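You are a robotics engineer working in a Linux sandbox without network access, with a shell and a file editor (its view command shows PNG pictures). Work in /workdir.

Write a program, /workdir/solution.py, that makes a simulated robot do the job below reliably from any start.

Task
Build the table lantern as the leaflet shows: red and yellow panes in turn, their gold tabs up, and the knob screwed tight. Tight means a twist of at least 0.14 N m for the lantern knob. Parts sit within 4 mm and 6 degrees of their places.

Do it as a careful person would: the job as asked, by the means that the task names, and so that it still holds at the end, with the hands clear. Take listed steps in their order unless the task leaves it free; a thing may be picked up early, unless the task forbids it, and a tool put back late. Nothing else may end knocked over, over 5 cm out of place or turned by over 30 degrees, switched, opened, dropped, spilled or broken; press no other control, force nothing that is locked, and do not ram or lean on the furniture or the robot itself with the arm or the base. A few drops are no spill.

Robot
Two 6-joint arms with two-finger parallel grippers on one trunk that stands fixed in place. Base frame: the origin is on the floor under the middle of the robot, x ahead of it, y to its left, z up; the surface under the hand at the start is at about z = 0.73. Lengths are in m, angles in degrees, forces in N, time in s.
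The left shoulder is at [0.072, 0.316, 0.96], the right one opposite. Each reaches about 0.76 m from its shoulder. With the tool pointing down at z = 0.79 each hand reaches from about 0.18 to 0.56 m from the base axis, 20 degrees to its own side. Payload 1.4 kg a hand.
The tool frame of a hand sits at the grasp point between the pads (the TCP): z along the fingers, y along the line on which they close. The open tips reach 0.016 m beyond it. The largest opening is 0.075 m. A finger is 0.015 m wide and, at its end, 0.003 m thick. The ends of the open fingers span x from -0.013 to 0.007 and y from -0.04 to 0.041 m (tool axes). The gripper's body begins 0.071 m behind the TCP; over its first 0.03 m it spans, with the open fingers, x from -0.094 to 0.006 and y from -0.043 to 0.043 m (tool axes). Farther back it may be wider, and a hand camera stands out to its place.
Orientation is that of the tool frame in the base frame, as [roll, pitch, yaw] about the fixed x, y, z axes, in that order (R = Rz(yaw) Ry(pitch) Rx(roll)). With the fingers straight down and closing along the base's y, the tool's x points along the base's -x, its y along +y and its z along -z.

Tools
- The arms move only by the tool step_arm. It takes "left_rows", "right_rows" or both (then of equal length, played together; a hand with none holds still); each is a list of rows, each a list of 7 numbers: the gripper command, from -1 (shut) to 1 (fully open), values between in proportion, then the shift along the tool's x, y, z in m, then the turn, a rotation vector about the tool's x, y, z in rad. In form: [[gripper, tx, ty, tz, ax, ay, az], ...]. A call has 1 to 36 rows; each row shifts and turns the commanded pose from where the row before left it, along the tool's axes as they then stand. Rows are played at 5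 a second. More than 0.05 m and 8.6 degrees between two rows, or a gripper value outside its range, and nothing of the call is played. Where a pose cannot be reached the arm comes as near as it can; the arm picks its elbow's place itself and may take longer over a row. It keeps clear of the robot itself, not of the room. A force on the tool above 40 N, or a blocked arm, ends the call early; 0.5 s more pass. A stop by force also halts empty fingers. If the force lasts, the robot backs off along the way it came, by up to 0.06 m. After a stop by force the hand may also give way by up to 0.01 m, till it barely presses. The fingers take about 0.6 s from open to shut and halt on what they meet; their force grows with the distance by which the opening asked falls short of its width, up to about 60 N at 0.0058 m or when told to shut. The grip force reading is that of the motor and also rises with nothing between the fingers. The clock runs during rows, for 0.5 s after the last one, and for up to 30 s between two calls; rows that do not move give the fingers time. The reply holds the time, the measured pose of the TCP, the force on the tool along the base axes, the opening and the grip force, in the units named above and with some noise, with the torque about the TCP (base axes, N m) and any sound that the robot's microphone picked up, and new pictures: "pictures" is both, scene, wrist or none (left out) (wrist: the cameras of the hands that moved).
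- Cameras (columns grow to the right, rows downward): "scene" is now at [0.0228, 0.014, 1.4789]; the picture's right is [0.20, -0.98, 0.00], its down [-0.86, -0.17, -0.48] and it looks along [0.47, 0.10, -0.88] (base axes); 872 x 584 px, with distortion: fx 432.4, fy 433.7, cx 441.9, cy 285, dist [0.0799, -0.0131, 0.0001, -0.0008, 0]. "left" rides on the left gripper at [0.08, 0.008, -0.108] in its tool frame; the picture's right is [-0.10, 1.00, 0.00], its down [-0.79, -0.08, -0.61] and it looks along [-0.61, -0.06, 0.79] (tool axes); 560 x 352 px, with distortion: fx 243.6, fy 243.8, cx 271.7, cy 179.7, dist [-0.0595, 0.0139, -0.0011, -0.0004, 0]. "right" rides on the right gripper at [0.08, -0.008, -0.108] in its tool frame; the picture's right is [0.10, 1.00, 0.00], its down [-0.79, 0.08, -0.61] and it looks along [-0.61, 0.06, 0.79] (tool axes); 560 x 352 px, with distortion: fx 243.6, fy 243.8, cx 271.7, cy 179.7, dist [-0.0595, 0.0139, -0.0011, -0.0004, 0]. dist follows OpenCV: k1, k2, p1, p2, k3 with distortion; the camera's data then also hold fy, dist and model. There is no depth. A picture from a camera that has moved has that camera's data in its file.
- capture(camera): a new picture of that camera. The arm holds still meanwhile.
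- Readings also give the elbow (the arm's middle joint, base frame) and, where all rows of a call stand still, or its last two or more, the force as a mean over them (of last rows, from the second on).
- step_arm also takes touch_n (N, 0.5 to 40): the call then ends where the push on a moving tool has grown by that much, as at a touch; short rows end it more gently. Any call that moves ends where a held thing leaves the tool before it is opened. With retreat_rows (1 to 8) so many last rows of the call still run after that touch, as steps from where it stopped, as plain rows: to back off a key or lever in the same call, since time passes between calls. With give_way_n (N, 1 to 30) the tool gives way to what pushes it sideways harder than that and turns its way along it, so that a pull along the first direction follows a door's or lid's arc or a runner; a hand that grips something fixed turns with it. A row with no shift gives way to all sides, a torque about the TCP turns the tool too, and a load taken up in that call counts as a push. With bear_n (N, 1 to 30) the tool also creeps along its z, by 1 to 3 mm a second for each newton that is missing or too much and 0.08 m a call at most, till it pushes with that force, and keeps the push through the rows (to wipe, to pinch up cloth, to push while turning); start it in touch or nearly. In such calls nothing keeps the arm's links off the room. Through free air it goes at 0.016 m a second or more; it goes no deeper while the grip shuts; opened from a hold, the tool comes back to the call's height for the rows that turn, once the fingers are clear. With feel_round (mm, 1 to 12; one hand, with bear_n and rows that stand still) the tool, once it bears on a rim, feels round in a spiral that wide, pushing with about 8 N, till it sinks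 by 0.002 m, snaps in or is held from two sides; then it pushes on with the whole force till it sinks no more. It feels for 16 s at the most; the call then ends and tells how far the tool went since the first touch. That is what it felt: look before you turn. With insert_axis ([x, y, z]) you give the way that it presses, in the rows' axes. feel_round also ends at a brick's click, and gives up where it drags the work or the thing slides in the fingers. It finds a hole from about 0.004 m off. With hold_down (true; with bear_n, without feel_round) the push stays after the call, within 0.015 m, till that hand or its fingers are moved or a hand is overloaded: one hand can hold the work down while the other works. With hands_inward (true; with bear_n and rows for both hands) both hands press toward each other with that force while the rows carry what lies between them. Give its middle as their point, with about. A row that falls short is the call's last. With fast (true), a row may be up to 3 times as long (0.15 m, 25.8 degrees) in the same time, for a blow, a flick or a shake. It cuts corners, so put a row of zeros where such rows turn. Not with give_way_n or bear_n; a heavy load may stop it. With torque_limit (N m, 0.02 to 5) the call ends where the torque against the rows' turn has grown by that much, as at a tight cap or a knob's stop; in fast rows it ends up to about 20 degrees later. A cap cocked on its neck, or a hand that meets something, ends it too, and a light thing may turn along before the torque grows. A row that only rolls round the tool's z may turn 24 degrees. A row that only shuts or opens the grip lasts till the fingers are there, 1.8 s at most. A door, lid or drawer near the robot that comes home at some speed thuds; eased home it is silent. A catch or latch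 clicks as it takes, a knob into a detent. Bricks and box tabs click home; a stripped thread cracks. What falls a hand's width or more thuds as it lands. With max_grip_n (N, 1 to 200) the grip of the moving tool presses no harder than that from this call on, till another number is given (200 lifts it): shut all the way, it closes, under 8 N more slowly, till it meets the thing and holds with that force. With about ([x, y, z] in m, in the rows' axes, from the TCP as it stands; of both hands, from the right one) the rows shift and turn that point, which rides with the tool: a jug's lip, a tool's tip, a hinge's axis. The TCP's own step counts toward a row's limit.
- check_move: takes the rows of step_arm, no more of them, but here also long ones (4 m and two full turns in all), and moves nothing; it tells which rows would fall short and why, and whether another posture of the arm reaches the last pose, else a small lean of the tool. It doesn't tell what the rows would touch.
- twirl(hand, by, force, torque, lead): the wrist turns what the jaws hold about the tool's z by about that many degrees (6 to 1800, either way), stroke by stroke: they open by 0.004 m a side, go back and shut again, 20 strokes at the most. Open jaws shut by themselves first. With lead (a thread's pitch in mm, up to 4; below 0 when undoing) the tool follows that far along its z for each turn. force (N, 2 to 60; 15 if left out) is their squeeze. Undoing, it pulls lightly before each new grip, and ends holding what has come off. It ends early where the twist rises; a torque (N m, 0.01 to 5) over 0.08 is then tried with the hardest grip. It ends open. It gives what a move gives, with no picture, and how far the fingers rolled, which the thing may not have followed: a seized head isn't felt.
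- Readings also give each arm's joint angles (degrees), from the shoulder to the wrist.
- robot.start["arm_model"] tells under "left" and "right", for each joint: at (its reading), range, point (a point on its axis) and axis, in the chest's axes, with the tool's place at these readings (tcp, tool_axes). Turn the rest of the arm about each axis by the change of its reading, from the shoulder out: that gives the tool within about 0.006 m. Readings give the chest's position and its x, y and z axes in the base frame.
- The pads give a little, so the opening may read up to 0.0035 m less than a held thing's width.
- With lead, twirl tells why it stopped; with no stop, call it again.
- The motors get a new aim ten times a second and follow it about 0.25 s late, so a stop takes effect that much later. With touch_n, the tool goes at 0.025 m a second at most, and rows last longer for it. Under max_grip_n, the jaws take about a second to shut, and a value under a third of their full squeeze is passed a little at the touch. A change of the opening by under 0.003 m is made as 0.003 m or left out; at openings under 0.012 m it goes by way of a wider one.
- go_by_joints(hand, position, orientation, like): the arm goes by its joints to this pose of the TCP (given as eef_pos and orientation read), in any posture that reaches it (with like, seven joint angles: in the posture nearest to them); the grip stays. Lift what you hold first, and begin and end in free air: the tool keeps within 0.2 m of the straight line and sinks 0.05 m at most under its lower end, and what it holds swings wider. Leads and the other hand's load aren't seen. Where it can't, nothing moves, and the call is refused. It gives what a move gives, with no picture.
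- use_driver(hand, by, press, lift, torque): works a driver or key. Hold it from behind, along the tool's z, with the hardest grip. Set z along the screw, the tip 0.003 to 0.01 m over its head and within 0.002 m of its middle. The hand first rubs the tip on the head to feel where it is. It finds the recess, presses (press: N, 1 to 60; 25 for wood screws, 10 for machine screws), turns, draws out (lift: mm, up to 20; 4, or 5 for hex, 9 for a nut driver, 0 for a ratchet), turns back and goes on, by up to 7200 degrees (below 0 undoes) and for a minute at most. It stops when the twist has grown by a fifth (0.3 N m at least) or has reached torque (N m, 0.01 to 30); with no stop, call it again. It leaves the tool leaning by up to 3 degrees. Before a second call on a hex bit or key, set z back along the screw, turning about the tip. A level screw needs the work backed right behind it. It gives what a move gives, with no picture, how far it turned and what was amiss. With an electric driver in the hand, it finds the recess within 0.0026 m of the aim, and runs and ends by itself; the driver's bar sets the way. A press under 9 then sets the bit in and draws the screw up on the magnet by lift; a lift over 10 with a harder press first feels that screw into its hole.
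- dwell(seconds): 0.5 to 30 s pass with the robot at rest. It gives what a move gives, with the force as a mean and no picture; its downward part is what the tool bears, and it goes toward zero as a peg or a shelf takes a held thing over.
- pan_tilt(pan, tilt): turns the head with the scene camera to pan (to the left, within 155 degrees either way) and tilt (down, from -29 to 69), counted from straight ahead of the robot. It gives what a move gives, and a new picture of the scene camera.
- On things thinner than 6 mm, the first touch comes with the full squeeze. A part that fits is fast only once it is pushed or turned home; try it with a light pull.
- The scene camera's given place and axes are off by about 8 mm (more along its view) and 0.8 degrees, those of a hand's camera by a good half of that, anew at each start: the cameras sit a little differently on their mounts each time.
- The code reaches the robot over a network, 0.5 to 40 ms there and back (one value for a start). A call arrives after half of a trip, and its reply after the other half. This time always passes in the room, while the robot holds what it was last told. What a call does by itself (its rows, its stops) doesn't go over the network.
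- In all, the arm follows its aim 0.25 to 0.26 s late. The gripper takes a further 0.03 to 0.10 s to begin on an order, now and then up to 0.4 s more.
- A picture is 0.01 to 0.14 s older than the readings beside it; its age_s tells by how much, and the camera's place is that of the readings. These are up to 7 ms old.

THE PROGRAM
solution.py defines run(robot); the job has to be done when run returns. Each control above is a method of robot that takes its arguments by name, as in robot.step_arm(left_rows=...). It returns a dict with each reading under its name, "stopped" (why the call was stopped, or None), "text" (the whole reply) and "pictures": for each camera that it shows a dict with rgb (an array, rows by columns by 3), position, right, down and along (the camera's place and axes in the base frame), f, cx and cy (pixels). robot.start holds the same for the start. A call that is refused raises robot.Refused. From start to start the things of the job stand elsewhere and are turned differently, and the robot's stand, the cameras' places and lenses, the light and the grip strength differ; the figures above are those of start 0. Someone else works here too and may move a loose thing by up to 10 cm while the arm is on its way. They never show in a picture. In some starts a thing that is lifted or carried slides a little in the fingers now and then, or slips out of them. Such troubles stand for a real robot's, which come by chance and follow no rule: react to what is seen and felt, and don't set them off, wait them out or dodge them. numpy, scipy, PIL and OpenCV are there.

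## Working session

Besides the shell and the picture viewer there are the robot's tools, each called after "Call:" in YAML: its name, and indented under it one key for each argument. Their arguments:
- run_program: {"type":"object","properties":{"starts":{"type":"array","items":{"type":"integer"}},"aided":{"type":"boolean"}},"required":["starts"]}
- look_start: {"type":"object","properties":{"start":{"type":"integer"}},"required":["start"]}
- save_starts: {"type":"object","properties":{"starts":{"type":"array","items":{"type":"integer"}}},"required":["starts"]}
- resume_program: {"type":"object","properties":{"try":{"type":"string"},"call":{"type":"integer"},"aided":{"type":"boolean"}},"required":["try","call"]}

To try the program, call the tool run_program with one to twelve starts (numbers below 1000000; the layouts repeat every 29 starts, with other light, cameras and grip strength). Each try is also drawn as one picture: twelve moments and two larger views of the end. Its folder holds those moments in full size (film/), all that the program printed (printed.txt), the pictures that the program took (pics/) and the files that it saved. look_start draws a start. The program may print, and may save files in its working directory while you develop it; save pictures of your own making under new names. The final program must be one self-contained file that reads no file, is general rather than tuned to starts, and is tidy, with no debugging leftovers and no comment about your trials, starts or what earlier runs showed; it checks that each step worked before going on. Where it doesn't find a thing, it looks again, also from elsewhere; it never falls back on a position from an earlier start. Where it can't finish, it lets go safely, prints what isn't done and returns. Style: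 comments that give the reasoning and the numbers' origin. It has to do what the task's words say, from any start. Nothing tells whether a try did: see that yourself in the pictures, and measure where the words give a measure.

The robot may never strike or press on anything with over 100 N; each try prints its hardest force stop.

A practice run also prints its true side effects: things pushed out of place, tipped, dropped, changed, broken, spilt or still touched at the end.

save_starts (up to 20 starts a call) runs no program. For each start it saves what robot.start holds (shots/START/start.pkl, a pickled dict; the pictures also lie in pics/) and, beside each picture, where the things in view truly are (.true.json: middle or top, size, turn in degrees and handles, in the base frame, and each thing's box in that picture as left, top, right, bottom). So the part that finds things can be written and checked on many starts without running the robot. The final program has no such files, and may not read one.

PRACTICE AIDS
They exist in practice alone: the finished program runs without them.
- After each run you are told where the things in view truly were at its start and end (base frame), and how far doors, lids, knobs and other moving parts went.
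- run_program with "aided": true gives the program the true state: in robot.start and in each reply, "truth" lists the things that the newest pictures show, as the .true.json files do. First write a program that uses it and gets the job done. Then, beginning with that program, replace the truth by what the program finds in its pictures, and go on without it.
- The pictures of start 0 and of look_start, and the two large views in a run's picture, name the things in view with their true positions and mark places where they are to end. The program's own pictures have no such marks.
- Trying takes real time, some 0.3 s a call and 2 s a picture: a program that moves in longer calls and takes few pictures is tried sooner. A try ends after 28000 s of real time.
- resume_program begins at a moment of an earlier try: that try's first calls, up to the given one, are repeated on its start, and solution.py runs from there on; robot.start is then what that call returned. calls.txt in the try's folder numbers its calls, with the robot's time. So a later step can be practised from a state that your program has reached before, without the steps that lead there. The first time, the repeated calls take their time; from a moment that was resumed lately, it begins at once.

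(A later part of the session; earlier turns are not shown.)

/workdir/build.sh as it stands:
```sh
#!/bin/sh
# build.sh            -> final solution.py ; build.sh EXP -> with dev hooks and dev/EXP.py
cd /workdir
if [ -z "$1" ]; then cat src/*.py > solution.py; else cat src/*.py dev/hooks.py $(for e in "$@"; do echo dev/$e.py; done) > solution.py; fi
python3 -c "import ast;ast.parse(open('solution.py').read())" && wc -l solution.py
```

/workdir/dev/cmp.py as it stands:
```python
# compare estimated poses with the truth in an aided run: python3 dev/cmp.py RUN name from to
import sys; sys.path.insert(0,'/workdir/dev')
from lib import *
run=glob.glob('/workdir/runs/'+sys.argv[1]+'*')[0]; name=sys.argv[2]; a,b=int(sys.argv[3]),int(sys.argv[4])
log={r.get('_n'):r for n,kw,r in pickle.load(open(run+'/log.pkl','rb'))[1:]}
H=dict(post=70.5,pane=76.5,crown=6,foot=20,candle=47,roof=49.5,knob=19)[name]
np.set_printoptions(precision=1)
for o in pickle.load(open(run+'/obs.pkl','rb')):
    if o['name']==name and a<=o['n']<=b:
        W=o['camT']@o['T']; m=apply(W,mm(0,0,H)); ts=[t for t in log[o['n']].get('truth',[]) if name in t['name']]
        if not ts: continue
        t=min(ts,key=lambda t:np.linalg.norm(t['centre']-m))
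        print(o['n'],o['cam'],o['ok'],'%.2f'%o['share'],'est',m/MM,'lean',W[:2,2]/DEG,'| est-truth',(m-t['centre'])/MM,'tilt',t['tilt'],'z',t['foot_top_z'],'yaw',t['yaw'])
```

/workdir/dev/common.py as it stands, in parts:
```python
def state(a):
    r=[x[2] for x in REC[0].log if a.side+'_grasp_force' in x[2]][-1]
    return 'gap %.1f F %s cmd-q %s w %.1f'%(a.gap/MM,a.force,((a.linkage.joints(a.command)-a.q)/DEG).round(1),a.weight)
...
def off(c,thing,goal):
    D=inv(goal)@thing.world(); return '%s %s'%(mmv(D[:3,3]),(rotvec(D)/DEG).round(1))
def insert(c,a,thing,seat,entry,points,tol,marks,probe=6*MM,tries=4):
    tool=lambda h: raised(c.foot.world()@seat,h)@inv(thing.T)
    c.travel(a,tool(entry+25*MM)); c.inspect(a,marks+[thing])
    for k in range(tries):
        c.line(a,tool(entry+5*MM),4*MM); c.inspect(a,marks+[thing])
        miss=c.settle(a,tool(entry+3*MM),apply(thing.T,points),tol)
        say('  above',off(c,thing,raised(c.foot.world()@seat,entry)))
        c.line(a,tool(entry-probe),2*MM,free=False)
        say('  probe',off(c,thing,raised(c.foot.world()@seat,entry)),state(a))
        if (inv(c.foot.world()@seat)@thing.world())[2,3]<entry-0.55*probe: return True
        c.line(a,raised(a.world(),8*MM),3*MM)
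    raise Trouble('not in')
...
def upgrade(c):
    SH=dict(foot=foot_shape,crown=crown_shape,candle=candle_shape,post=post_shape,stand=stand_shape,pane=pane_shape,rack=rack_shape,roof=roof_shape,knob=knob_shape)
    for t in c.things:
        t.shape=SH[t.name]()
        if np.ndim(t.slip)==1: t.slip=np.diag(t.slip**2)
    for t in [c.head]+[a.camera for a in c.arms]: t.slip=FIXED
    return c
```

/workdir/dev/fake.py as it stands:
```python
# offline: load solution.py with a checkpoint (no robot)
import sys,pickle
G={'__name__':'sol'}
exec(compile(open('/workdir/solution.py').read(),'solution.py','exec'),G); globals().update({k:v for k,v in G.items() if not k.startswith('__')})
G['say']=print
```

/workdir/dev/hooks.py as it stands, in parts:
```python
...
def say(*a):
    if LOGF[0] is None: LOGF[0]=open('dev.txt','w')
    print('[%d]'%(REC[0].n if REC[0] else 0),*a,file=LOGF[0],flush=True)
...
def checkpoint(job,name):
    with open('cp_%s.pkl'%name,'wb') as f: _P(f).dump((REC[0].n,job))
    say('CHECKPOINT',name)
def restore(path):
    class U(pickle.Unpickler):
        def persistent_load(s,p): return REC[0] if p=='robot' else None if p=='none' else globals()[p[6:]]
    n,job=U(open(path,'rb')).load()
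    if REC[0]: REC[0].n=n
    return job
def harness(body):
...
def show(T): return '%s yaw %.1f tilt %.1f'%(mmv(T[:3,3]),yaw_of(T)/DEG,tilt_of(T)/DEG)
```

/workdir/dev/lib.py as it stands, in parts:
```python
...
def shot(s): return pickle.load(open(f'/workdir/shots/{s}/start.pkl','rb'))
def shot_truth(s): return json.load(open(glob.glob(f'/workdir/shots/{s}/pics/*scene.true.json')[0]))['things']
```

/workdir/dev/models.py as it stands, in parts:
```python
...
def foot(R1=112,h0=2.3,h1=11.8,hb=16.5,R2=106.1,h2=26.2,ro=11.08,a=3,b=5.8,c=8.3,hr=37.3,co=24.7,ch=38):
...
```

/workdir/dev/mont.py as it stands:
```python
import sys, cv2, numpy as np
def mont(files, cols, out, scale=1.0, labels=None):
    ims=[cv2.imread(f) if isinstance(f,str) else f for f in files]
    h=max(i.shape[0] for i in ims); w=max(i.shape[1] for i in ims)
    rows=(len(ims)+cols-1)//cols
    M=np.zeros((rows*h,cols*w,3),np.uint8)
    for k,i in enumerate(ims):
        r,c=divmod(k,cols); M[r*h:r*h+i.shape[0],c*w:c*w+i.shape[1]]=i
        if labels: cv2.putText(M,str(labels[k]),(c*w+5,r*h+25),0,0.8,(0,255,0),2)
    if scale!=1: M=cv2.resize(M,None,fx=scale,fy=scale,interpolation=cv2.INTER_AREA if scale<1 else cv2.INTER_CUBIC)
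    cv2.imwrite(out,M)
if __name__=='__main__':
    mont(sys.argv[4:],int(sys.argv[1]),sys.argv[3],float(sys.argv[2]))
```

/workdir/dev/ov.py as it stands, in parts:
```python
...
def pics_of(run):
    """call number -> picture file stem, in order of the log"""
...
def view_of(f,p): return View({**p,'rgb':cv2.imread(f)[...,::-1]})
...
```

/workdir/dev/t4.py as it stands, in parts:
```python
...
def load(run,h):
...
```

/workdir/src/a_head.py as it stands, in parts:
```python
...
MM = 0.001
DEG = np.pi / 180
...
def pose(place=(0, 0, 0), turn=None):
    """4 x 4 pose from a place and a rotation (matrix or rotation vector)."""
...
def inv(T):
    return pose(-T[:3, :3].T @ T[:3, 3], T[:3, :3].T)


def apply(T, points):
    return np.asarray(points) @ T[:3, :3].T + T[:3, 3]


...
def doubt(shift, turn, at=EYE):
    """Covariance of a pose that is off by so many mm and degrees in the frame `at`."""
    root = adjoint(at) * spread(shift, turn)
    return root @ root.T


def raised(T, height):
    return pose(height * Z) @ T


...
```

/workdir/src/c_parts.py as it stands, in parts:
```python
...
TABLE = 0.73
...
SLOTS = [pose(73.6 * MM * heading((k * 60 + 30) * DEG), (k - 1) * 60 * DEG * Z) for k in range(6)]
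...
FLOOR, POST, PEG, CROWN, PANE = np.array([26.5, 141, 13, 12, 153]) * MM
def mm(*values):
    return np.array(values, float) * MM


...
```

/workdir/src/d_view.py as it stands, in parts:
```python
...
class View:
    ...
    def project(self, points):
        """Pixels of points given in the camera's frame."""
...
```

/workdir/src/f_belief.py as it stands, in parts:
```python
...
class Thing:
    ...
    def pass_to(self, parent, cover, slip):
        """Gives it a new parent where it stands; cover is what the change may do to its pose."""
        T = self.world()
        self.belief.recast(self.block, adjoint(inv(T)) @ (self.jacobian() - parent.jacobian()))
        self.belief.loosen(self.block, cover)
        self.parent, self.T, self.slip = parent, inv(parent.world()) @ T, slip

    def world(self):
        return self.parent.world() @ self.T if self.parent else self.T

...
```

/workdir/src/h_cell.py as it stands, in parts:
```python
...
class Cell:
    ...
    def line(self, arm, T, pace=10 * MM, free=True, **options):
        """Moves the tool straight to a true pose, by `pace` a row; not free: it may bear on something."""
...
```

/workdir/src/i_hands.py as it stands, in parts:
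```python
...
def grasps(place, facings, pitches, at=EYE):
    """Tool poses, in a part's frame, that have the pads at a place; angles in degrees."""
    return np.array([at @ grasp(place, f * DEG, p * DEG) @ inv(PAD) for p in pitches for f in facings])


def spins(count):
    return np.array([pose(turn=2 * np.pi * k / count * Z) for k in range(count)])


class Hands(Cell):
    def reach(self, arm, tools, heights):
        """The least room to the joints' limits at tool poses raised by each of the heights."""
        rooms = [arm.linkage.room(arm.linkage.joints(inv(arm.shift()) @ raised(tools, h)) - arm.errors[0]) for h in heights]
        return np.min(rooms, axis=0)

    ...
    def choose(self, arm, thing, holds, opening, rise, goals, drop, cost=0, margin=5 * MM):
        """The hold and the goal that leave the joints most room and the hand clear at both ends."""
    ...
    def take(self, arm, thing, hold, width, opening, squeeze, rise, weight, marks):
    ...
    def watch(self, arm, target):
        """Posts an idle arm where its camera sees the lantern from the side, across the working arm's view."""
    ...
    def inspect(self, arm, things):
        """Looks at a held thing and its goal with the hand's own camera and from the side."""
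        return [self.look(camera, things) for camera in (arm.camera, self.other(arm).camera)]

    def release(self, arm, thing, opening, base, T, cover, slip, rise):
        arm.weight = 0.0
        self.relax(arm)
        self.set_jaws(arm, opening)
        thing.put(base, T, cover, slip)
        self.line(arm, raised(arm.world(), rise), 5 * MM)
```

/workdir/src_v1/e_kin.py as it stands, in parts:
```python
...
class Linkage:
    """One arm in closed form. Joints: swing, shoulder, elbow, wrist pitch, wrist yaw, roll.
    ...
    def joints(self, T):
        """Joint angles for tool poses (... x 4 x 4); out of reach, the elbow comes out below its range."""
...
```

```bash
cd /workdir
tail -2 runs/011_start27/calls.txt; cat > dev/e6.py <<'EOF'
def pane_holds(): return np.vstack([grasps(mm(0,0,z),(90,270),range(20,60,5)) for z in (145,)])
def plan_panes(c,a):
    H=pane_holds(); todo=sorted([p for p in c.panes if p.parent is c.rack],key=lambda p:np.linalg.norm(p.world()[:2,3]-a.linkage.base[:2]))
    M=np.zeros((6,6))
    for i,p in enumerate(todo):
        t=c.reach(a,p.world()@H,(0,0.04))
        for k,S in enumerate(SLOTS):
            g=(c.foot.world()@S@pose(FLOOR*Z)@spins(2))[:,None]@H
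            M[i,k]=np.minimum(t,c.reach(a,g,(0,0.075,0.155))).max()
    say((M/DEG).round(0))
    best=max((q for q in itertools.permutations(range(6)) if len({(p.colour=='f')^(k%2) for p,k in zip(todo,q)})==1),key=lambda q:sorted(M[range(6),q]))
    return list(zip(todo,best))
def do_pane(c,a,p,k):
    hold,goal,m=c.choose(a,p,pane_holds(),0.075,0.035,c.foot.world()@SLOTS[k]@pose(FLOOR*Z)@spins(2),0.155,margin=0.001); say('pane',k,'merit',m/DEG,show(p.world()@hold),show(goal@hold))
    c.take(a,p,hold,0.060,0.075,20,0.035,0.3,[c.foot,c.rack]); say(state(a))
    rel=inv(c.foot.world())@goal; pts=mm((-30,0,0),(30,0,0))
    insert(c,a,p,rel,0.140,pts,0.7*MM,[c.foot,c.crown],lift=12*MM)
    tool=lambda h: raised(c.foot.world()@rel,h)@inv(p.T)
    c.line(a,tool(0.075),4*MM,free=False); say('  half',off(c,p,c.foot.world()@rel),state(a))
    c.line(a,tool(0.018),4*MM,free=False); c.inspect(a,[c.foot,c.crown,p]); say('  low',off(c,p,c.foot.world()@rel),state(a))
    c.line(a,tool(0.005),2*MM,free=False); say('  in',off(c,p,c.foot.world()@rel),state(a))
    c.release(a,p,0.075,c.foot,rel,doubt([.7,.5,.5],[.3,.3,.5]),doubt([1,2,6],[2,.3,1]),0.05); c.inspect(a,[c.foot,c.crown,p]); say('  pane',off(c,p,c.foot.world()@rel))
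def body(robot):
    c=upgrade(restore('/workdir/runs/011_start27/cp_crown.pkl')); L,R=c.arms; a=L
    c.watch(R,c.foot.world()[:3,3]+0.13*Z)
    for n,(p,k) in enumerate(plan_panes(c,a)):
        do_pane(c,a,p,k); checkpoint(c,'pane%d'%n)
run=harness(body)
EOF
sed -i 's/probe=6\*MM,tries=4/probe=6*MM,tries=4,lift=25*MM/; s/tool(entry+25\*MM)/tool(entry+lift)/' dev/common.py; ./build.sh aided common e6 && python3 - <<'EOF'
exec(open('/workdir/dev/fake.py').read())
c=upgrade(restore('/workdir/runs/011_start27/cp_crown.pkl')); L,R=c.arms;a=L
for p,k in plan_panes(c,a):
    try:
        hold,goal,m=c.choose(a,p,pane_holds(),0.075,0.035,c.foot.world()@SLOTS[k]@pose(FLOOR*Z)@spins(2),0.155,margin=0.001); print('pane',k,'merit',m/DEG,show(p.world()@hold),show(goal@hold))
    except Trouble as e: print(k,e)
    p.lost=True
EOF
```

```text
239 433.5 s step_arm
240 433.5 s capture
1336 solution.py
[[29. 24. -1. 31.  5. 23.]
 [29. 24. -1. 31.  5. 23.]
 [29. 24. -1. 30.  5. 23.]
 [29. 24. -1. 28.  5. 23.]
 [29. 24. -1. 26.  5. 23.]
 [26. 24. -1. 22.  5. 23.]]
0 no way to handle the pane with the left arm
3 no way to handle the pane with the left arm
1 no way to handle the pane with the left arm
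2 no way to handle the pane with the left arm
4 no way to handle the pane with the left arm
5 no way to handle the pane with the left arm
```

```bash
cd /workdir && cat > dev/r7.py <<'EOF'
import sys; sys.path.insert(0,'/workdir/dev')
from lib import *
np.set_printoptions(precision=0,suppress=True,linewidth=200)
st=shot(0); K=Linkage(st,'left')
E=grasps(mm(0,0,147),(90,270),range(15,65,5)); F=np.vstack([grasps(mm(x,0,147),(0,180),range(0,65,5)) for x in (0,)])
def room(T,hs): return np.min([K.room(K.joints(raised(T,h))) for h in hs],axis=0)/DEG
print('placing: rows d, columns slot heading (outward normal relative to radial)')
hs=np.arange(0,181,15); print('     ',hs)
for d in (0.33,0.37,0.41,0.45,0.49,0.54):
    for nm,H in (('edge',E),('face',F)):
        out=[]
        for h in hs:
            G=pose([*(K.base[:2]+[d,0]),TABLE],(h-30)*DEG*Z)@SLOTS[0]@pose(FLOOR*Z)
            out.append(room(G@H,(0.005,0.08,0.155)).max())
        print(d,nm,np.array(out))
print('taking')
for s in range(29):
    tr=sorted([t for t in shot_truth(s) if 'pane' in t['name']],key=lambda t:t['centre'][0]); o=[]
    for nm,H in (('edge',E),('face',F)):
        o.append(np.array([room(pose([*t['centre'][:2],0.744],t['yaw']*DEG*Z)@H,(0,0.05)).max() for t in tr]))
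    print(s,len(tr),*o,np.array([np.hypot(*(t['centre'][:2]-K.base[:2]))*100 for t in tr]))
EOF
python3 dev/r7.py
```

```text
placing: rows d, columns slot heading (outward normal relative to radial)
      [  0  15  30  45  60  75  90 105 120 135 150 165 180]
0.33 edge [ 32.  33.  33.  31.  29.  13.  -7. -10.  -2.  16.  29.  29.  27.]
0.33 face [-31. -14.  11.  27.  31.  33.  31.  31.  31.  30.  19.  -2.  -7.]
0.37 edge [ 32.  31.  30.  29.  26.  13. -12. -14.  -0.  26.  32.  31.  31.]
0.37 face [-35. -28.  12.  24.  29.  33.  33.  32.  32.  31.  25.  -1.  -8.]
0.41 edge [ 29.  28.  27.  25.  22.  11. -22. -24.   2.  28.  32.  32.  31.]
0.41 face [-40. -31.  10.  21.  27.  31.  33.  32.  32.  33.  29.  -2. -11.]
0.45 edge [ 25.  25.  24.  22.  18.   4. -33. -34.   3.  26.  32.  33.  31.]
0.45 face [-47. -35.  -4.  17.  24.  28.  31.  32.  32.  30.  26.  -3. -17.]
0.49 edge [ 21.  21.  20.  17.  12. -11. -39. -38.   2.  23.  29.  32.  33.]
0.49 face [-54. -40.  -7.  11.  20.  24.  28.  29.  29.  27.  23.  -6. -32.]
0.54 edge [ 15.  14.  12.   7.  -3. -17. -47. -44. -11.  18.  25.  29.  30.]
0.54 face [-64. -47. -12.  -3.  13.  19.  23.  25.  25.  23.  18. -21. -38.]
taking
0 6 [30. 31. 31. 30. 28. 25.] [38. 38. 35. 31. 27. 21.] [38. 41. 44. 47. 50. 54.]
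1 6 [38. 37. 38. 36. 31. 26.] [ 19.  15.   8.  -9. -22. -32.] [34. 39. 44. 48. 53. 58.]
2 6 [38. 38. 34. 31. 26. 21.] [ 29.  25.  19.   9.  -6. -18.] [39. 44. 48. 53. 58. 62.]
3 6 [38. 38. 38. 37. 34. 31.] [38. 38. 34. 31. 26. 19.] [32. 35. 39. 43. 47. 51.]
4 6 [34. 37. 38. 37. 37. 38.] [21. 22. 21. 19. 14.  5.] [22. 26. 31. 36. 41. 46.]
5 6 [34. 38. 37. 38. 38. 38.] [34. 38. 35. 32. 28. 23.] [23. 27. 31. 35. 40. 44.]
6 6 [33. 37. 38. 37. 38. 38.] [28. 29. 29. 27. 23. 16.] [22. 26. 30. 35. 40. 44.]
7 6 [35. 38. 38. 37. 37. 37.] [19. 20. 19. 16. 11.  1.] [21. 26. 31. 36. 41. 46.]
8 6 [38. 37. 37. 36. 32. 27.] [ 24.  20.  14.   3. -17. -26.] [33. 38. 43. 48. 53. 58.]
9 6 [38. 37. 33. 28. 23. 16.] [ 10.  -1. -20. -29. -40. -52.] [42. 46. 52. 56. 61. 66.]
10 6 [37. 37. 37. 34. 29. 24.] [ 16.  11.   1. -19. -28. -38.] [36. 41. 46. 51. 56. 61.]
11 6 [35. 37. 37. 38. 38. 37.] [29. 30. 29. 26. 21. 14.] [23. 27. 32. 36. 41. 46.]
12 6 [34. 37. 37. 37. 38. 38.] [18. 20. 19. 17. 12.  3.] [21. 25. 31. 35. 40. 45.]
13 6 [38. 37. 38. 36. 32. 27.] [ 23.  20.  13.   3. -17. -27.] [33. 38. 43. 48. 52. 57.]
14 6 [37. 38. 38. 39. 35. 31.] [ 19.  17.  13.   5. -16. -25.] [30. 34. 40. 44. 49. 54.]
15 6 [38. 38. 36. 32. 28. 22.] [ 17.  11.  -2. -19. -29. -40.] [38. 42. 48. 52. 57. 62.]
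16 6 [38. 37. 37. 38. 38. 34.] [ 20.  20.  17.  12.   3. -18.] [26. 30. 35. 40. 45. 50.]
17 6 [37. 37. 38. 39. 35. 31.] [ 30.  28.  24.  18.   7. -14.] [30. 34. 39. 44. 49. 53.]
18 6 [37. 37. 38. 38. 36. 32.] [37. 34. 30. 26. 20. 11.] [29. 33. 38. 42. 47. 52.]
19 6 [37. 37. 38. 39. 35. 32.] [37. 34. 30. 26. 20. 12.] [30. 33. 38. 42. 47. 52.]
20 6 [33. 37. 37. 38. 38. 39.] [19. 20. 20. 18. 13.  5.] [20. 24. 29. 34. 39. 44.]
21 6 [38. 37. 37. 38. 38. 34.] [26. 25. 23. 19. 12. -4.] [26. 30. 35. 40. 45. 49.]
22 6 [38. 38. 37. 34. 31. 28.] [38. 35. 32. 27. 22. 14.] [34. 38. 42. 46. 50. 55.]
23 6 [35. 38. 38. 38. 38. 36.] [38. 37. 38. 35. 32. 27.] [27. 29. 33. 37. 41. 45.]
24 6 [38. 38. 39. 35. 31. 26.] [ 24.  20.  13.   1. -18. -28.] [34. 39. 44. 49. 54. 58.]
25 6 [33. 38. 38. 37. 38. 38.] [22. 23. 23. 20. 16.  8.] [21. 26. 31. 35. 40. 45.]
26 6 [37. 38. 38. 37. 32. 28.] [ 19.  15.   9.  -3. -21. -30.] [33. 37. 42. 47. 52. 57.]
27 6 [38. 38. 37. 35. 31. 27.] [37. 33. 30. 25. 18.  7.] [35. 38. 43. 47. 51. 56.]
28 6 [38. 37. 38. 36. 32. 27.] [ 26.  22.  16.   7. -14. -24.] [33. 38. 43. 47. 52. 57.]
```

```bash
cd /workdir && cat > dev/e6.py <<'EOF'
KINDS=[(grasps(mm(0,0,147),(90,270),range(20,60,5)),0.060,0.072,20),(grasps(mm(0,0,147),(0,180),range(10,60,5)),0.005,0.022,40)]
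def plan_panes(c,a):
    todo=sorted([p for p in c.panes if p.parent is c.rack],key=lambda p:np.linalg.norm(p.world()[:2,3]-a.linkage.base[:2]))
    M=np.zeros((2,6,6))
    for j,(H,*_) in enumerate(KINDS):
      for i,p in enumerate(todo):
        t=c.reach(a,p.world()@H,(0,0.04))
        for k,S in enumerate(SLOTS):
            g=(c.foot.world()@S@pose(FLOOR*Z)@spins(2))[:,None]@H
            M[j,i,k]=np.minimum(t,c.reach(a,g,(0,0.075,0.155))).max()
    J=M.argmax(0); M=M.max(0); say((M/DEG).round(0))
    best=max((q for q in itertools.permutations(range(6)) if len({(p.colour=='f')^(k%2) for p,k in zip(todo,q)})==1),key=lambda q:sorted(M[range(6),q]))
    return list(zip(todo,best,J[range(6),best]))
def do_pane(c,a,p,k,j):
    H,w,op,sq=KINDS[j]; up=pose(6*MM*Z)
    hold,goal,m=c.choose(a,p,H,op,0.035,c.foot.world()@SLOTS[k]@pose(FLOOR*Z)@up@spins(2),0.150,margin=0.001); say('pane',k,j,'merit',m/DEG,show(p.world()@hold),show(goal@hold))
    c.take(a,p,hold,w,op,sq,0.035,0.3,[c.foot,c.rack]); say(state(a))
    rel=inv(c.foot.world())@goal@inv(up); pts=mm((-30,0,0),(30,0,0))
    insert(c,a,p,rel,0.140,pts,0.7*MM,[c.foot,c.crown],lift=14*MM)
    tool=lambda h: raised(c.foot.world()@rel,h)@inv(p.T)
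    c.line(a,tool(0.075),4*MM,free=False); say('  half',off(c,p,c.foot.world()@rel),state(a))
    c.line(a,tool(0.018),4*MM,free=False); c.inspect(a,[c.foot,c.crown,p]); say('  low',off(c,p,c.foot.world()@rel),state(a))
    c.line(a,tool(0.005),2*MM,free=False); say('  in',off(c,p,c.foot.world()@rel),state(a))
    c.release(a,p,op,c.foot,rel,doubt([.7,.5,.5],[.3,.3,.5]),doubt([1,2,6],[2,.3,1]),0.05); c.inspect(a,[c.foot,c.crown,p]); say('  pane',off(c,p,c.foot.world()@rel))
def body(robot):
    c=upgrade(restore('/workdir/runs/011_start27/cp_crown.pkl')); L,R=c.arms; a=L
    c.watch(R,c.foot.world()[:3,3]+0.13*Z)
    for n,(p,k,j) in enumerate(plan_panes(c,a)):
        do_pane(c,a,p,k,j); checkpoint(c,'pane%d'%n)
run=harness(body)
EOF
./build.sh aided common e6 && python3 - <<'EOF'
exec(open('/workdir/dev/fake.py').read())
c=upgrade(restore('/workdir/runs/011_start27/cp_crown.pkl')); L,R=c.arms;a=L
for p,k,j in plan_panes(c,a):
    H,w,op,sq=KINDS[j]
    try:
        hold,goal,m=c.choose(a,p,H,op,0.035,c.foot.world()@SLOTS[k]@pose((FLOOR+0.006)*Z)@spins(2),0.15,margin=0.001); print('pane',k,j,'merit',m/DEG,show(p.world()@hold),show(goal@hold))
    except Trouble as e: print(k,j,e)
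    p.lost=True
EOF
```

```text
1338 solution.py
[[29. 26. 32. 31. 32. 27.]
 [29. 26. 32. 31. 32. 27.]
 [29. 26. 28. 30. 28. 27.]
 [29. 25. 25. 28. 25. 25.]
 [29. 24. 18. 26. 18. 23.]
 [26. 24.  8. 23.  8. 23.]]
pane 5 1 merit 17.732989614263772 [338.  501.2 895.6] yaw -95.9 tilt 125.0 [327.9 -12.  914.1] yaw 167.8 tilt 125.0
pane 2 1 merit 18.216450729645825 [383.1 498.9 896.2] yaw -93.3 tilt 130.1 [359.3 131.9 914.7] yaw 167.8 tilt 130.0
pane 4 1 merit 17.84905459982192 [438.5 494.7 895.6] yaw -96.2 tilt 125.0 [277.7  42.3 914.1] yaw 107.9 tilt 125.0
pane 1 1 merit 17.50371603515289 [483.2 491.7 895.6] yaw -93.5 tilt 125.1 [417.8  87.4 914.1] yaw 107.9 tilt 125.0
pane 3 0 merit 17.61019761704004 [527.9 495.3 896.6] yaw 176.0 tilt 134.6 [291.  111.8 915.2] yaw 137.9 tilt 135.0
pane 0 0 merit 17.370773414128205 [578.  492.1 896.2] yaw 176.1 tilt 129.9 [399.8  13.4 914.6] yaw 137.9 tilt 130.0
```

Call:
resume_program:
  try: "011_start27"
  call: 240
  aided: true

```text
start 27: the program ran to its end; ended at 612 s after 109 calls; force stops 0; side effects: ln pane is still touched; picture: runs/012_start27/film.png
truly, at the start (base frame, m): lantern foot middle [0.399, 0.136, 0.75], turned -92.0 degrees; battery candle middle [0.544, 0.077, 0.777], turned 3.0 degrees; lantern post middle [0.305, 0.367, 0.82], turned -163.0 degrees; lantern post middle [0.358, 0.383, 0.82], turned -163.0 degrees; lantern post middle [0.41, 0.4, 0.82], turned -163.0 degrees; lantern post middle [0.321, 0.315, 0.82], turned -163.0 degrees; lantern post middle [0.374, 0.332, 0.82], turned -163.0 degrees; lantern post middle [0.426, 0.348, 0.82], turned -163.0 degrees; fish pane middle [0.336, 0.507, 0.82], turned -94.0 degrees; blossom pane middle [0.384, 0.504, 0.82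], turned -94.0 degrees; fish pane middle [0.483, 0.497, 0.82], turned -94.0 degrees; blossom pane middle [0.436, 0.5, 0.82], turned -94.0 degrees; fish pane middle [0.533, 0.494, 0.82], turned -94.0 degrees; blossom pane middle [0.583, 0.491, 0.82], turned -94.0 degrees; crown frame middle [0.34, -0.144, 0.736], turned -71.0 degrees; lantern roof middle [0.583, -0.159, 0.779], turned -6.0 degrees
truly, at the end (base frame, m): lantern foot middle [0.351, 0.059, 0.75], turned -72.0 degrees; battery candle middle [0.352, 0.059, 0.803], turned -88.0 degrees; lantern post middle [0.434, 0.041, 0.827], turned 79.0 degrees; lantern post middle [0.407, 0.121, 0.827], turned -132.0 degrees; lantern post middle [0.325, 0.139, 0.827], turned 123.0 degrees; lantern post middle [0.377, -0.022, 0.827], turned -132.0 degrees; lantern post middle [0.294, -0.005, 0.827], turned 153.0 degrees; lantern post middle [0.268, 0.076, 0.827], turned 168.0 degrees; fish pane middle [0.334, -0.013, 0.832], turned 168.0 degrees; blossom pane middle [0.365, 0.131, 0.832], turned 168.0 degrees; fish pane middle [0.483, 0.497, 0.82], turned -94.0 degrees; blossom pane middle [0.291, 0.024, 0.984], turned 109.0 degrees; fish pane middle [0.533, 0.494, 0.82], turned -94.0 degrees; blossom pane middle [0.583, 0.491, 0.82], turned -94.0 degrees; crown frame middle [0.351, 0.058, 0.891], turned -72.0 degrees; lantern roof middle [0.583, -0.159, 0.779], turned -6.0 degrees
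Traceback (most recent call last):
  File "solution.py", line 1231, in run
    try: body(REC[0])
         ~~~~^^^^^^^^
  File "solution.py", line 1337, in body
    do_pane(c,a,p,k,j); checkpoint(c,'pane%d'%n)
    ~~~~~~~^^^^^^^^^^^
  File "solution.py", line 1327, in do_pane
    insert(c,a,p,rel,0.140,pts,0.7*MM,[c.foot,c.crown],lift=14*MM)
    ~~~~~~^^^^^^^^^^^^^^^^^^^^^^^^^^^^^^^^^^^^^^^^^^^^^^^^^^^^^^^^
  File "solution.py", line 1280, in insert
    raise Trouble('not in')
<run_path>.Trouble: not in
```

```bash
cd /workdir && d=$(ls -d runs/* | tail -1); echo $d; grep -v "see " $d/dev.txt | cut -c1-160; python3 dev/cmp.py $(basename $d) pane 0 500 | cut -c1-130
```

```text
runs/012_start27
[242] [[29. 26. 32. 31. 32. 27.]
 [29. 26. 32. 31. 32. 27.]
 [29. 26. 28. 30. 28. 27.]
 [29. 25. 25. 28. 25. 25.]
 [29. 24. 18. 26. 18. 23.]
 [26. 24.  8. 23.  8. 23.]]
[242] pane 5 1 merit 17.732989614263772 [338.  501.2 895.6] yaw -95.9 tilt 125.0 [327.9 -12.  914.1] yaw 167.8 tilt 125.0
[252] gap 4.0 F [-0.7  0.6 -2.7] cmd-q [ 0.2 -0.6 -0.6  0.  -0.3 -0.2] w 0.4
[262]   above [0.3 0.1 1.7] [-1.  -0.8  1.6]
[263]   probe [ 1.5 -0.2 -7. ] [-0.3 -0.4 -0.1] gap 4.0 F [ 1.  -4.1  1.7] cmd-q [ 0.3 -1.   1.6 -1.9  0.4  0.4] w -0.2
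[264]   half [ 1.4 -1.3 72.6] [-0.4 -0.4  0.1] gap 4.0 F [ 0.5 -2.5  1.3] cmd-q [ 0.1  0.4  1.2 -1.6 -0.4  0.3] w -0.2
[267]   low [ 4.2 -1.7 15.7] [-0.7 -0.2 -0.1] gap 4.0 F [-0.1 -0.2  2. ] cmd-q [ 0.2  0.7  1.  -1.7  0.1  0.3] w -0.2
[268]   in [ 1.3 -0.   5.5] [-0.3 -0.4 -0.1] gap 4.0 F [-0.8 -0.8  2.3] cmd-q [ 0.4  0.5  1.8 -2.2  0.4  0.4] w -0.2
[273]   pane [ 1.9 -2.2 -3.3] [ 1.8  0.6 -1.7]
[273] CHECKPOINT pane0
[273] pane 2 1 merit 18.21580330882277 [383.1 498.9 896.2] yaw -93.2 tilt 130.1 [359.2 131.9 914.7] yaw 167.8 tilt 130.0
[283] gap 4.0 F [-0.5  0.6 -3.6] cmd-q [ 0.3 -0.5 -0.7 -0.4 -0.2  0.2] w 0.6
[294]   above [-0.6  0.3  3.9] [-0.9 -0.6  0.4]
[295]   probe [-1.   0.8 -3.3] [-0.   0.2  0. ] gap 4.0 F [ 3.2 -4.3  3.8] cmd-q [ 0.7 -0.8  1.6 -2.   0.8  0.6] w 0.3
[296]   half [ 1.2  2.9 73.9] [-0.1 -0.2 -0.3] gap 4.0 F [-2.5  3.3  0.8] cmd-q [ 0.8  0.2  1.3 -1.8  0.7  0.4] w 0.3
[299]   low [ 3.2  0.3 17. ] [-0.2 -0.2 -0.2] gap 4.0 F [-0.9  0.8  2.2] cmd-q [ 1.   0.9  0.8 -2.1  0.7  0.7] w 0.3
[300]   in [0.1 0.7 5.8] [0.1 0.2 0.1] gap 4.0 F [-0.6 -0.2  2.8] cmd-q [ 0.7  0.9  0.9 -1.6  0.7  0.2] w 0.3
[305]   pane [ 1.  -0.6 -1.4] [ 1.5  0.3 -0.4]
[305] CHECKPOINT pane1
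[305] pane 4 1 merit 17.847966196454827 [438.5 494.7 895.6] yaw -96.1 tilt 125.0 [277.6  42.3 914.1] yaw 107.9 tilt 125.0
[316] gap 4.0 F [-0.3  0.7 -2.4] cmd-q [ 0.3 -0.4 -1.3 -0.2 -0.2  0.5] w 0.6
[324]   above [0.4 0.2 1.3] [ 0.1 -1.4  0.2]
[325]   probe [-5.2 -2.8  0.3] [-1.   1.2  0.1] gap 4.0 F [ 1.9 -1.7  3.2] cmd-q [ 0.9 -0.1  1.2 -0.3  1.   0.7] w -0.2
[333]   above [0.6 0.5 1.9] [-0.2 -0.5  0.2]
[334]   probe [-5.6 -2.5  0.5] [-0.9  1.3  0.1] gap 4.0 F [ 1.6 -2.5  3.2] cmd-q [0.9 0.1 1.3 0.2 0.7 0.8] w -0.8
[341]   above [-0.1  0.3  2.3] [ 0.  -0.6  0.6]
[342]   probe [-6.1 -2.6  1.1] [-0.8  1.3  0.1] gap 4.0 F [-0.1 -1.6 -0.1] cmd-q [ 0.9 -0.3  1.2 -0.6  0.9  0.9] w 0.3
[347]   above [-0.5  0.   4.5] [ 0.   0.1 -0.1]
[348]   probe [-8.6 -6.2  4.2] [-1.3  1.9  0.2] gap 4.0 F [ 3.1 -0.2  3.6] cmd-q [ 0.2 -0.3  1.5 -0.2 -0.2  0.3] w 0.3
[349] Traceback (most recent call last):
  File "solution.py", line 1231, in run
    try: body(REC[0])
         ~~~~^^^^^^^^
  File "solution.py", line 1337, in body
    do_pane(c,a,p,k,j); checkpoint(c,'pane%d'%n)
    ~~~~~~~^^^^^^^^^^^
  File "solution.py", line 1327, in do_pane
    insert(c,a,p,rel,0.140,pts,0.7*MM,[c.foot,c.crown],lift=14*MM)
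    ~~~~~~^^^^^^^^^^^^^^^^^^^^^^^^^^^^^^^^^^^^^^^^^^^^^^^^^^^^^^^^
  File "solution.py", line 1280, in insert
    raise Trouble('not in')
<run_path>.Trouble: not in

[349] END real 272 s, cpu 20 s
246 left True 0.75 est [336.7 508.  820.5] lean [ 1.2 -0.1] | est-truth [0.7 1.  0.5] tilt 1 z [0.744, 0.897] yaw -94.0
248 left True 0.72 est [336.8 508.  820.5] lean [ 1.2 -0.1] | est-truth [0.8 1.  0.5] tilt 1 z [0.744, 0.897] yaw -94.0
255 left True 0.79 est [337.1 -14.4 990.7] lean [0.1 0.2] | est-truth [-2.9 -0.4 -0.3] tilt 0 z [0.914, 1.068] yaw 169.0
256 right True 0.72 est [338.1 -13.3 991.7] lean [-0.2 -0.1] | est-truth [-1.9  0.7  0.7] tilt 0 z [0.914, 1.068] yaw 169.0
258 left True 0.65 est [335.  -14.9 979.9] lean [-0.1  0.4] | est-truth [-2.   0.1 -0.1] tilt 0 z [0.903, 1.056] yaw 171.0
259 right True 0.64 est [335.4 -14.1 980.3] lean [-0.1  0.3] | est-truth [-1.6  0.9  0.3] tilt 0 z [0.903, 1.056] yaw 171.0
266 left True 0.89 est [328.9 -11.2 848.5] lean [ 1.3 -1.3] | est-truth [-4.1  1.8 -0.5] tilt 1 z [0.772, 0.926] yaw 168.0
267 right True 0.61 est [330.5 -11.8 848.6] lean [ 0.  -0.8] | est-truth [-2.5  1.2 -0.4] tilt 1 z [0.772, 0.926] yaw 168.0
272 left True 0.58 est [334.7 -11.7 830.1] lean [0.4 1.2] | est-truth [ 0.7  1.3 -1.9] tilt 0 z [0.756, 0.909] yaw 168.0
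273 right True 0.67 est [332.5  -8.2 829.7] lean [-0.2  1.8] | est-truth [-1.5  4.8 -2.3] tilt 0 z [0.756, 0.909] yaw 168.0
276 left True 0.65 est [383.6 505.  820.6] lean [-0.8  0.1] | est-truth [-0.4  1.   0.6] tilt 1 z [0.744, 0.897] yaw -94.0
278 left True 0.71 est [383.7 505.  820.6] lean [-0.8  0.1] | est-truth [-0.3  1.   0.6] tilt 1 z [0.744, 0.897] yaw -94.0
285 left True 0.76 est [364.9 127.9 992.3] lean [0.7 0.4] | est-truth [-3.1  0.9 -0.7] tilt 1 z [0.916, 1.069] yaw 169.0
286 right True 0.77 est [366.5 127.6 993. ] lean [-0.2  0.7] | est-truth [-1.5  0.6  0. ] tilt 1 z [0.916, 1.069] yaw 169.0
288 left True 0.71 est [366.4 127.1 981.5] lean [-0.2  0.6] | est-truth [-0.6  1.1  0.5] tilt 1 z [0.905, 1.058] yaw 168.0
289 right True 0.79 est [366.3 127.3 981.8] lean [-0.2  0.6] | est-truth [-0.7  1.3  0.8] tilt 1 z [0.905, 1.058] yaw 168.0
298 left True 0.79 est [362.1 130.8 850.1] lean [ 0.2 -0.3] | est-truth [-0.9  0.8  0.1] tilt 0 z [0.774, 0.927] yaw 167.0
299 right True 0.82 est [362.  130.6 850.1] lean [ 0.2 -0.3] | est-truth [-1.   0.6  0.1] tilt 0 z [0.774, 0.927] yaw 167.0
304 left True 0.64 est [365.2 132.2 826.1] lean [0.2 1.1] | est-truth [ 0.2  1.2 -5.9] tilt 0 z [0.756, 0.909] yaw 168.0
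305 right True 0.68 est [364.3 133.6 831.7] lean [0.1 1.5] | est-truth [-0.7  2.6 -0.3] tilt 0 z [0.756, 0.909] yaw 168.0
308 left True 0.64 est [436.5 501.5 820.7] lean [ 1.4 -0. ] | est-truth [0.5 1.5 0.7] tilt 1 z [0.744, 0.897] yaw -94.0
310 left True 0.70 est [436.7 501.4 820.5] lean [ 1.3 -0. ] | est-truth [0.7 1.4 0.5] tilt 1 z [0.744, 0.897] yaw -94.0
319 left True 0.76 est [279.8  33.9 991. ] lean [0.3 0.3] | est-truth [-1.2  0.9  1. ] tilt 1 z [0.914, 1.067] yaw 108.0
320 right True 0.80 est [278.1  36.5 991. ] lean [ 0.6 -1.4] | est-truth [-2.9  3.5  1. ] tilt 1 z [0.914, 1.067] yaw 108.0
322 left True 0.71 est [279.7  38.3 979.4] lean [ 0.2 -1. ] | est-truth [-3.3  6.3  1.4] tilt 2 z [0.9, 1.055] yaw 109.0
323 right True 0.80 est [279.4  38.5 979.3] lean [ 0.1 -1. ] | est-truth [-3.6  6.5  1.3] tilt 2 z [0.9, 1.055] yaw 109.0
328 left True 0.74 est [281.5  34.8 977.5] lean [-0.3  0.2] | est-truth [-2.5  6.8  1.5] tilt 3 z [0.898, 1.054] yaw 108.0
329 right True 0.72 est [280.8  35.  977.4] lean [-0.2  0.2] | est-truth [-3.2  7.   1.4] tilt 3 z [0.898, 1.054] yaw 108.0
337 left True 0.79 est [279.1  35.9 979.4] lean [0.1 0. ] | est-truth [-2.9  6.9  2.4] tilt 3 z [0.9, 1.055] yaw 108.0
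338 right True 0.74 est [278.6  35.9 979.3] lean [0.1 0. ] | est-truth [-3.4  6.9  2.3] tilt 3 z [0.9, 1.055] yaw 108.0
345 left True 0.76 est [278.9  35.8 974.6] lean [ 0.8 -0.3] | est-truth [-3.1  6.8  1.6] tilt 2 z [0.895, 1.05] yaw 108.0
346 right True 0.82 est [278.9  36.  974.7] lean [ 0.7 -0.3] | est-truth [-3.1  7.   1.7] tilt 2 z [0.895, 1.05] yaw 108.0
```

```bash
cd /workdir && S=2 python3 dev/ov.py 012 310 319 320 256; grep -E "^\[(308|310|319|320|322|323)\]" runs/012*/dev.txt | cut -c1-170
```

```text
[308]    see left pane True share 0.64 len 341 b 0.12 step [-1.1 -2.3  0.1 -0.1  0.1  0.3] sd [1.4 1.5 0.9 0.4 0.3 0.4]
[310]    see left pane True share 0.70 len 436 b 0.25 step [ 0.1  0.5 -0.2  0.2 -0.   0.1] sd [1.1 1.  0.7 0.3 0.3 0.2]
[319]    see left pane True share 0.76 len 457 b 0.06 step [ 1.4  2.   0.2  0.6 -0.5  0.9] sd [4.  2.9 0.8 1.  1.5 1. ]
[320]    see right foot True share 0.62 len 928 b -0.22 step [ 0.2  0.2 -0.   0.  -0.  -0. ] sd [0.4 0.3 0.3 0.1 0.1 0.1]
[320]    see right crown True share 0.59 len 999 b -0.16 step [ 0.   0.  -0.1 -0.  -0.  -0. ] sd [0.3 0.2 0.2 0.1 0.1 0.1]
[320]    see right pane True share 0.80 len 503 b 0.08 step [ 5.3  0.5  0.1 -0.2 -1.7 -1.4] sd [2.8 1.2 1.  0.3 1.  0.3]
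[322]    see left pane True share 0.71 len 438 b -0.23 step [ 3.7 -0.7  1.6 -0.1 -0.9  0.7] sd [6.1 1.  1.5 0.4 2.5 0.5]
[323]    see right foot True share 0.59 len 926 b -0.23 step [ 0.1  0.2 -0.   0.  -0.  -0. ] sd [0.3 0.3 0.3 0.1 0.1 0.1]
[323]    see right crown True share 0.58 len 985 b -0.15 step [ 0.  -0.  -0.1 -0.   0.  -0. ] sd [0.3 0.2 0.2 0.1 0.1 0.1]
[323]    see right pane True share 0.80 len 500 b -0.02 step [ 0.5 -0.   0.  -0.1 -0.1 -0.1] sd [3.7 0.8 0.9 0.2 1.5 0.3]
```

View /workdir/view/ov.png

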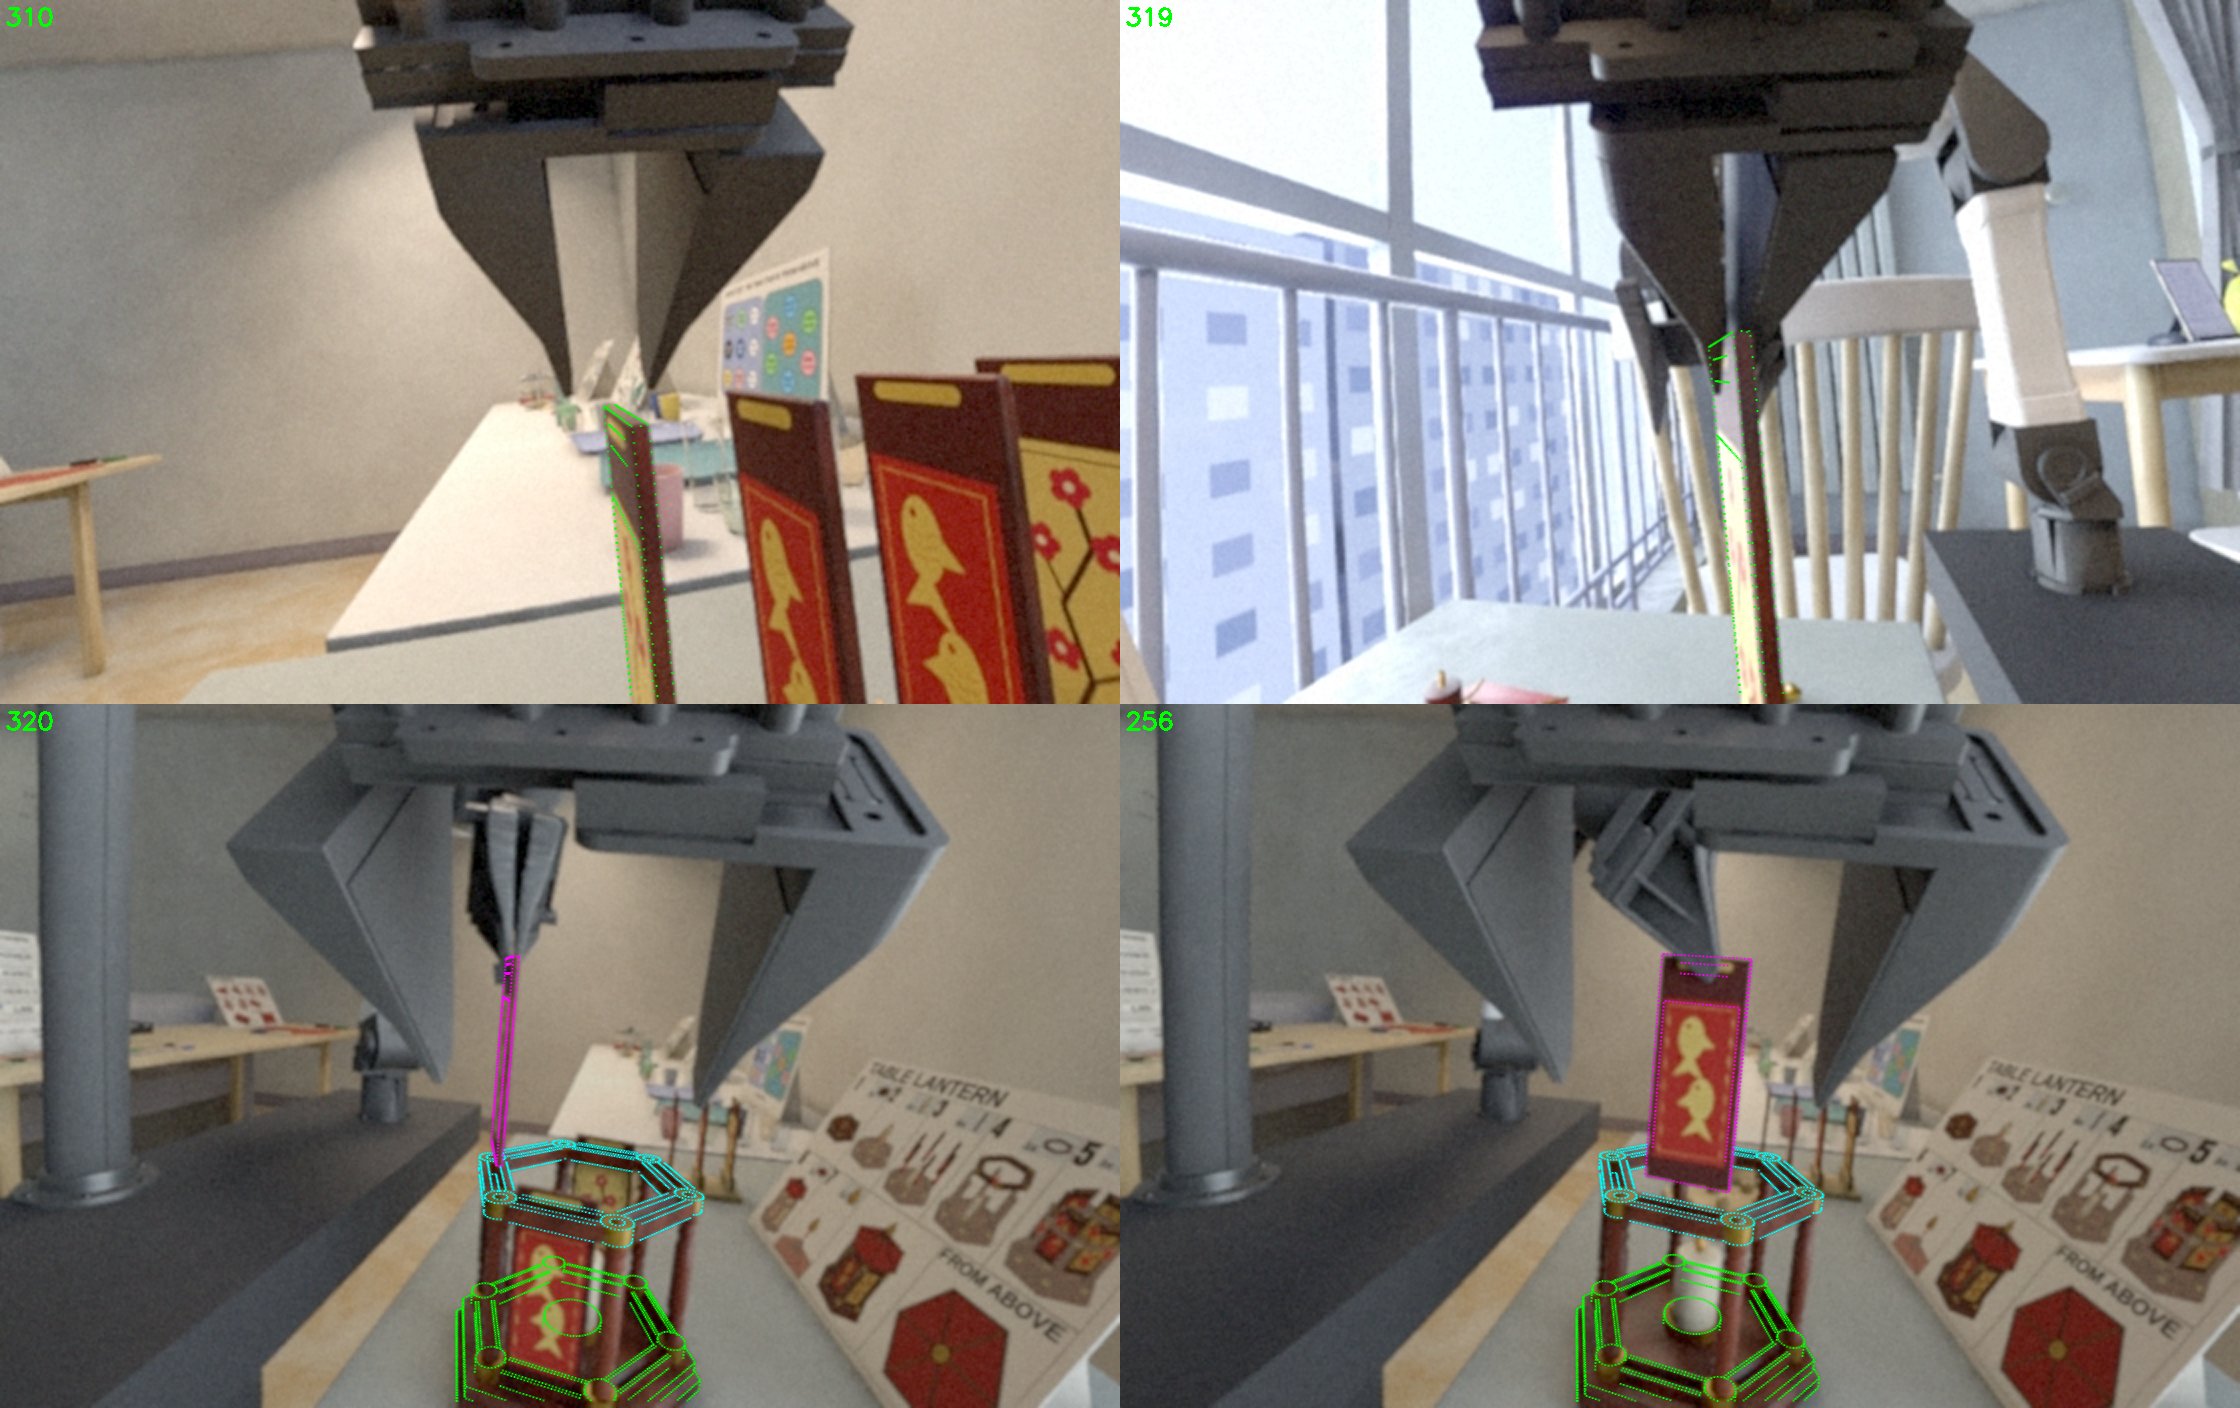

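```bash
cd /workdir && cat > dev/p2.py <<'EOF'
import sys; sys.path.insert(0,'/workdir/dev')
from ov import *
run=glob.glob('/workdir/runs/012*')[0]; P=pics_of(run); obs=pickle.load(open(run+'/obs.pkl','rb'))
strips=[]; zs=np.arange(-6,160,0.2); xs=np.arange(-36,36.01,0.2)
def strip(v,T):
    y=0.0025*np.sign(inv(T)[1,3]); pts=zs[:,None,None]*MM*Z+xs[None,:,None]*MM*X+y*Y
    im=cv2.remap((255*v.rgb**0.6).astype('uint8')[...,::-1].copy(),v.project(apply(T,pts)).astype('float32'),None,cv2.INTER_CUBIC)[::-1].copy()
    for z in range(0,160,10): cv2.line(im,(0,int((159.8-z)*5)),(14,int((159.8-z)*5)),(0,255,0))
    for x in range(-30,31,10): cv2.line(im,((x+36)*5,0),((x+36)*5,14),(0,255,0))
    return im
for o in obs:
    if o['name']=='pane' and o['n'] in (256,289): strips.append(strip(view_of(*P[o['n']]),o['T']))
    if o['name']=='pane' and o['n'] in (248,308):
        for T in [T for n,T in o['others'] if n=='pane' and T[2,3]>0][-3:][:2 if o['n']==308 else 1]: strips.append(strip(view_of(*P[o['n']]),T))
mont(strips,len(strips),'/workdir/view/a.png',1.0)
EOF
python3 dev/p2.py
```

```text
(no output)
```

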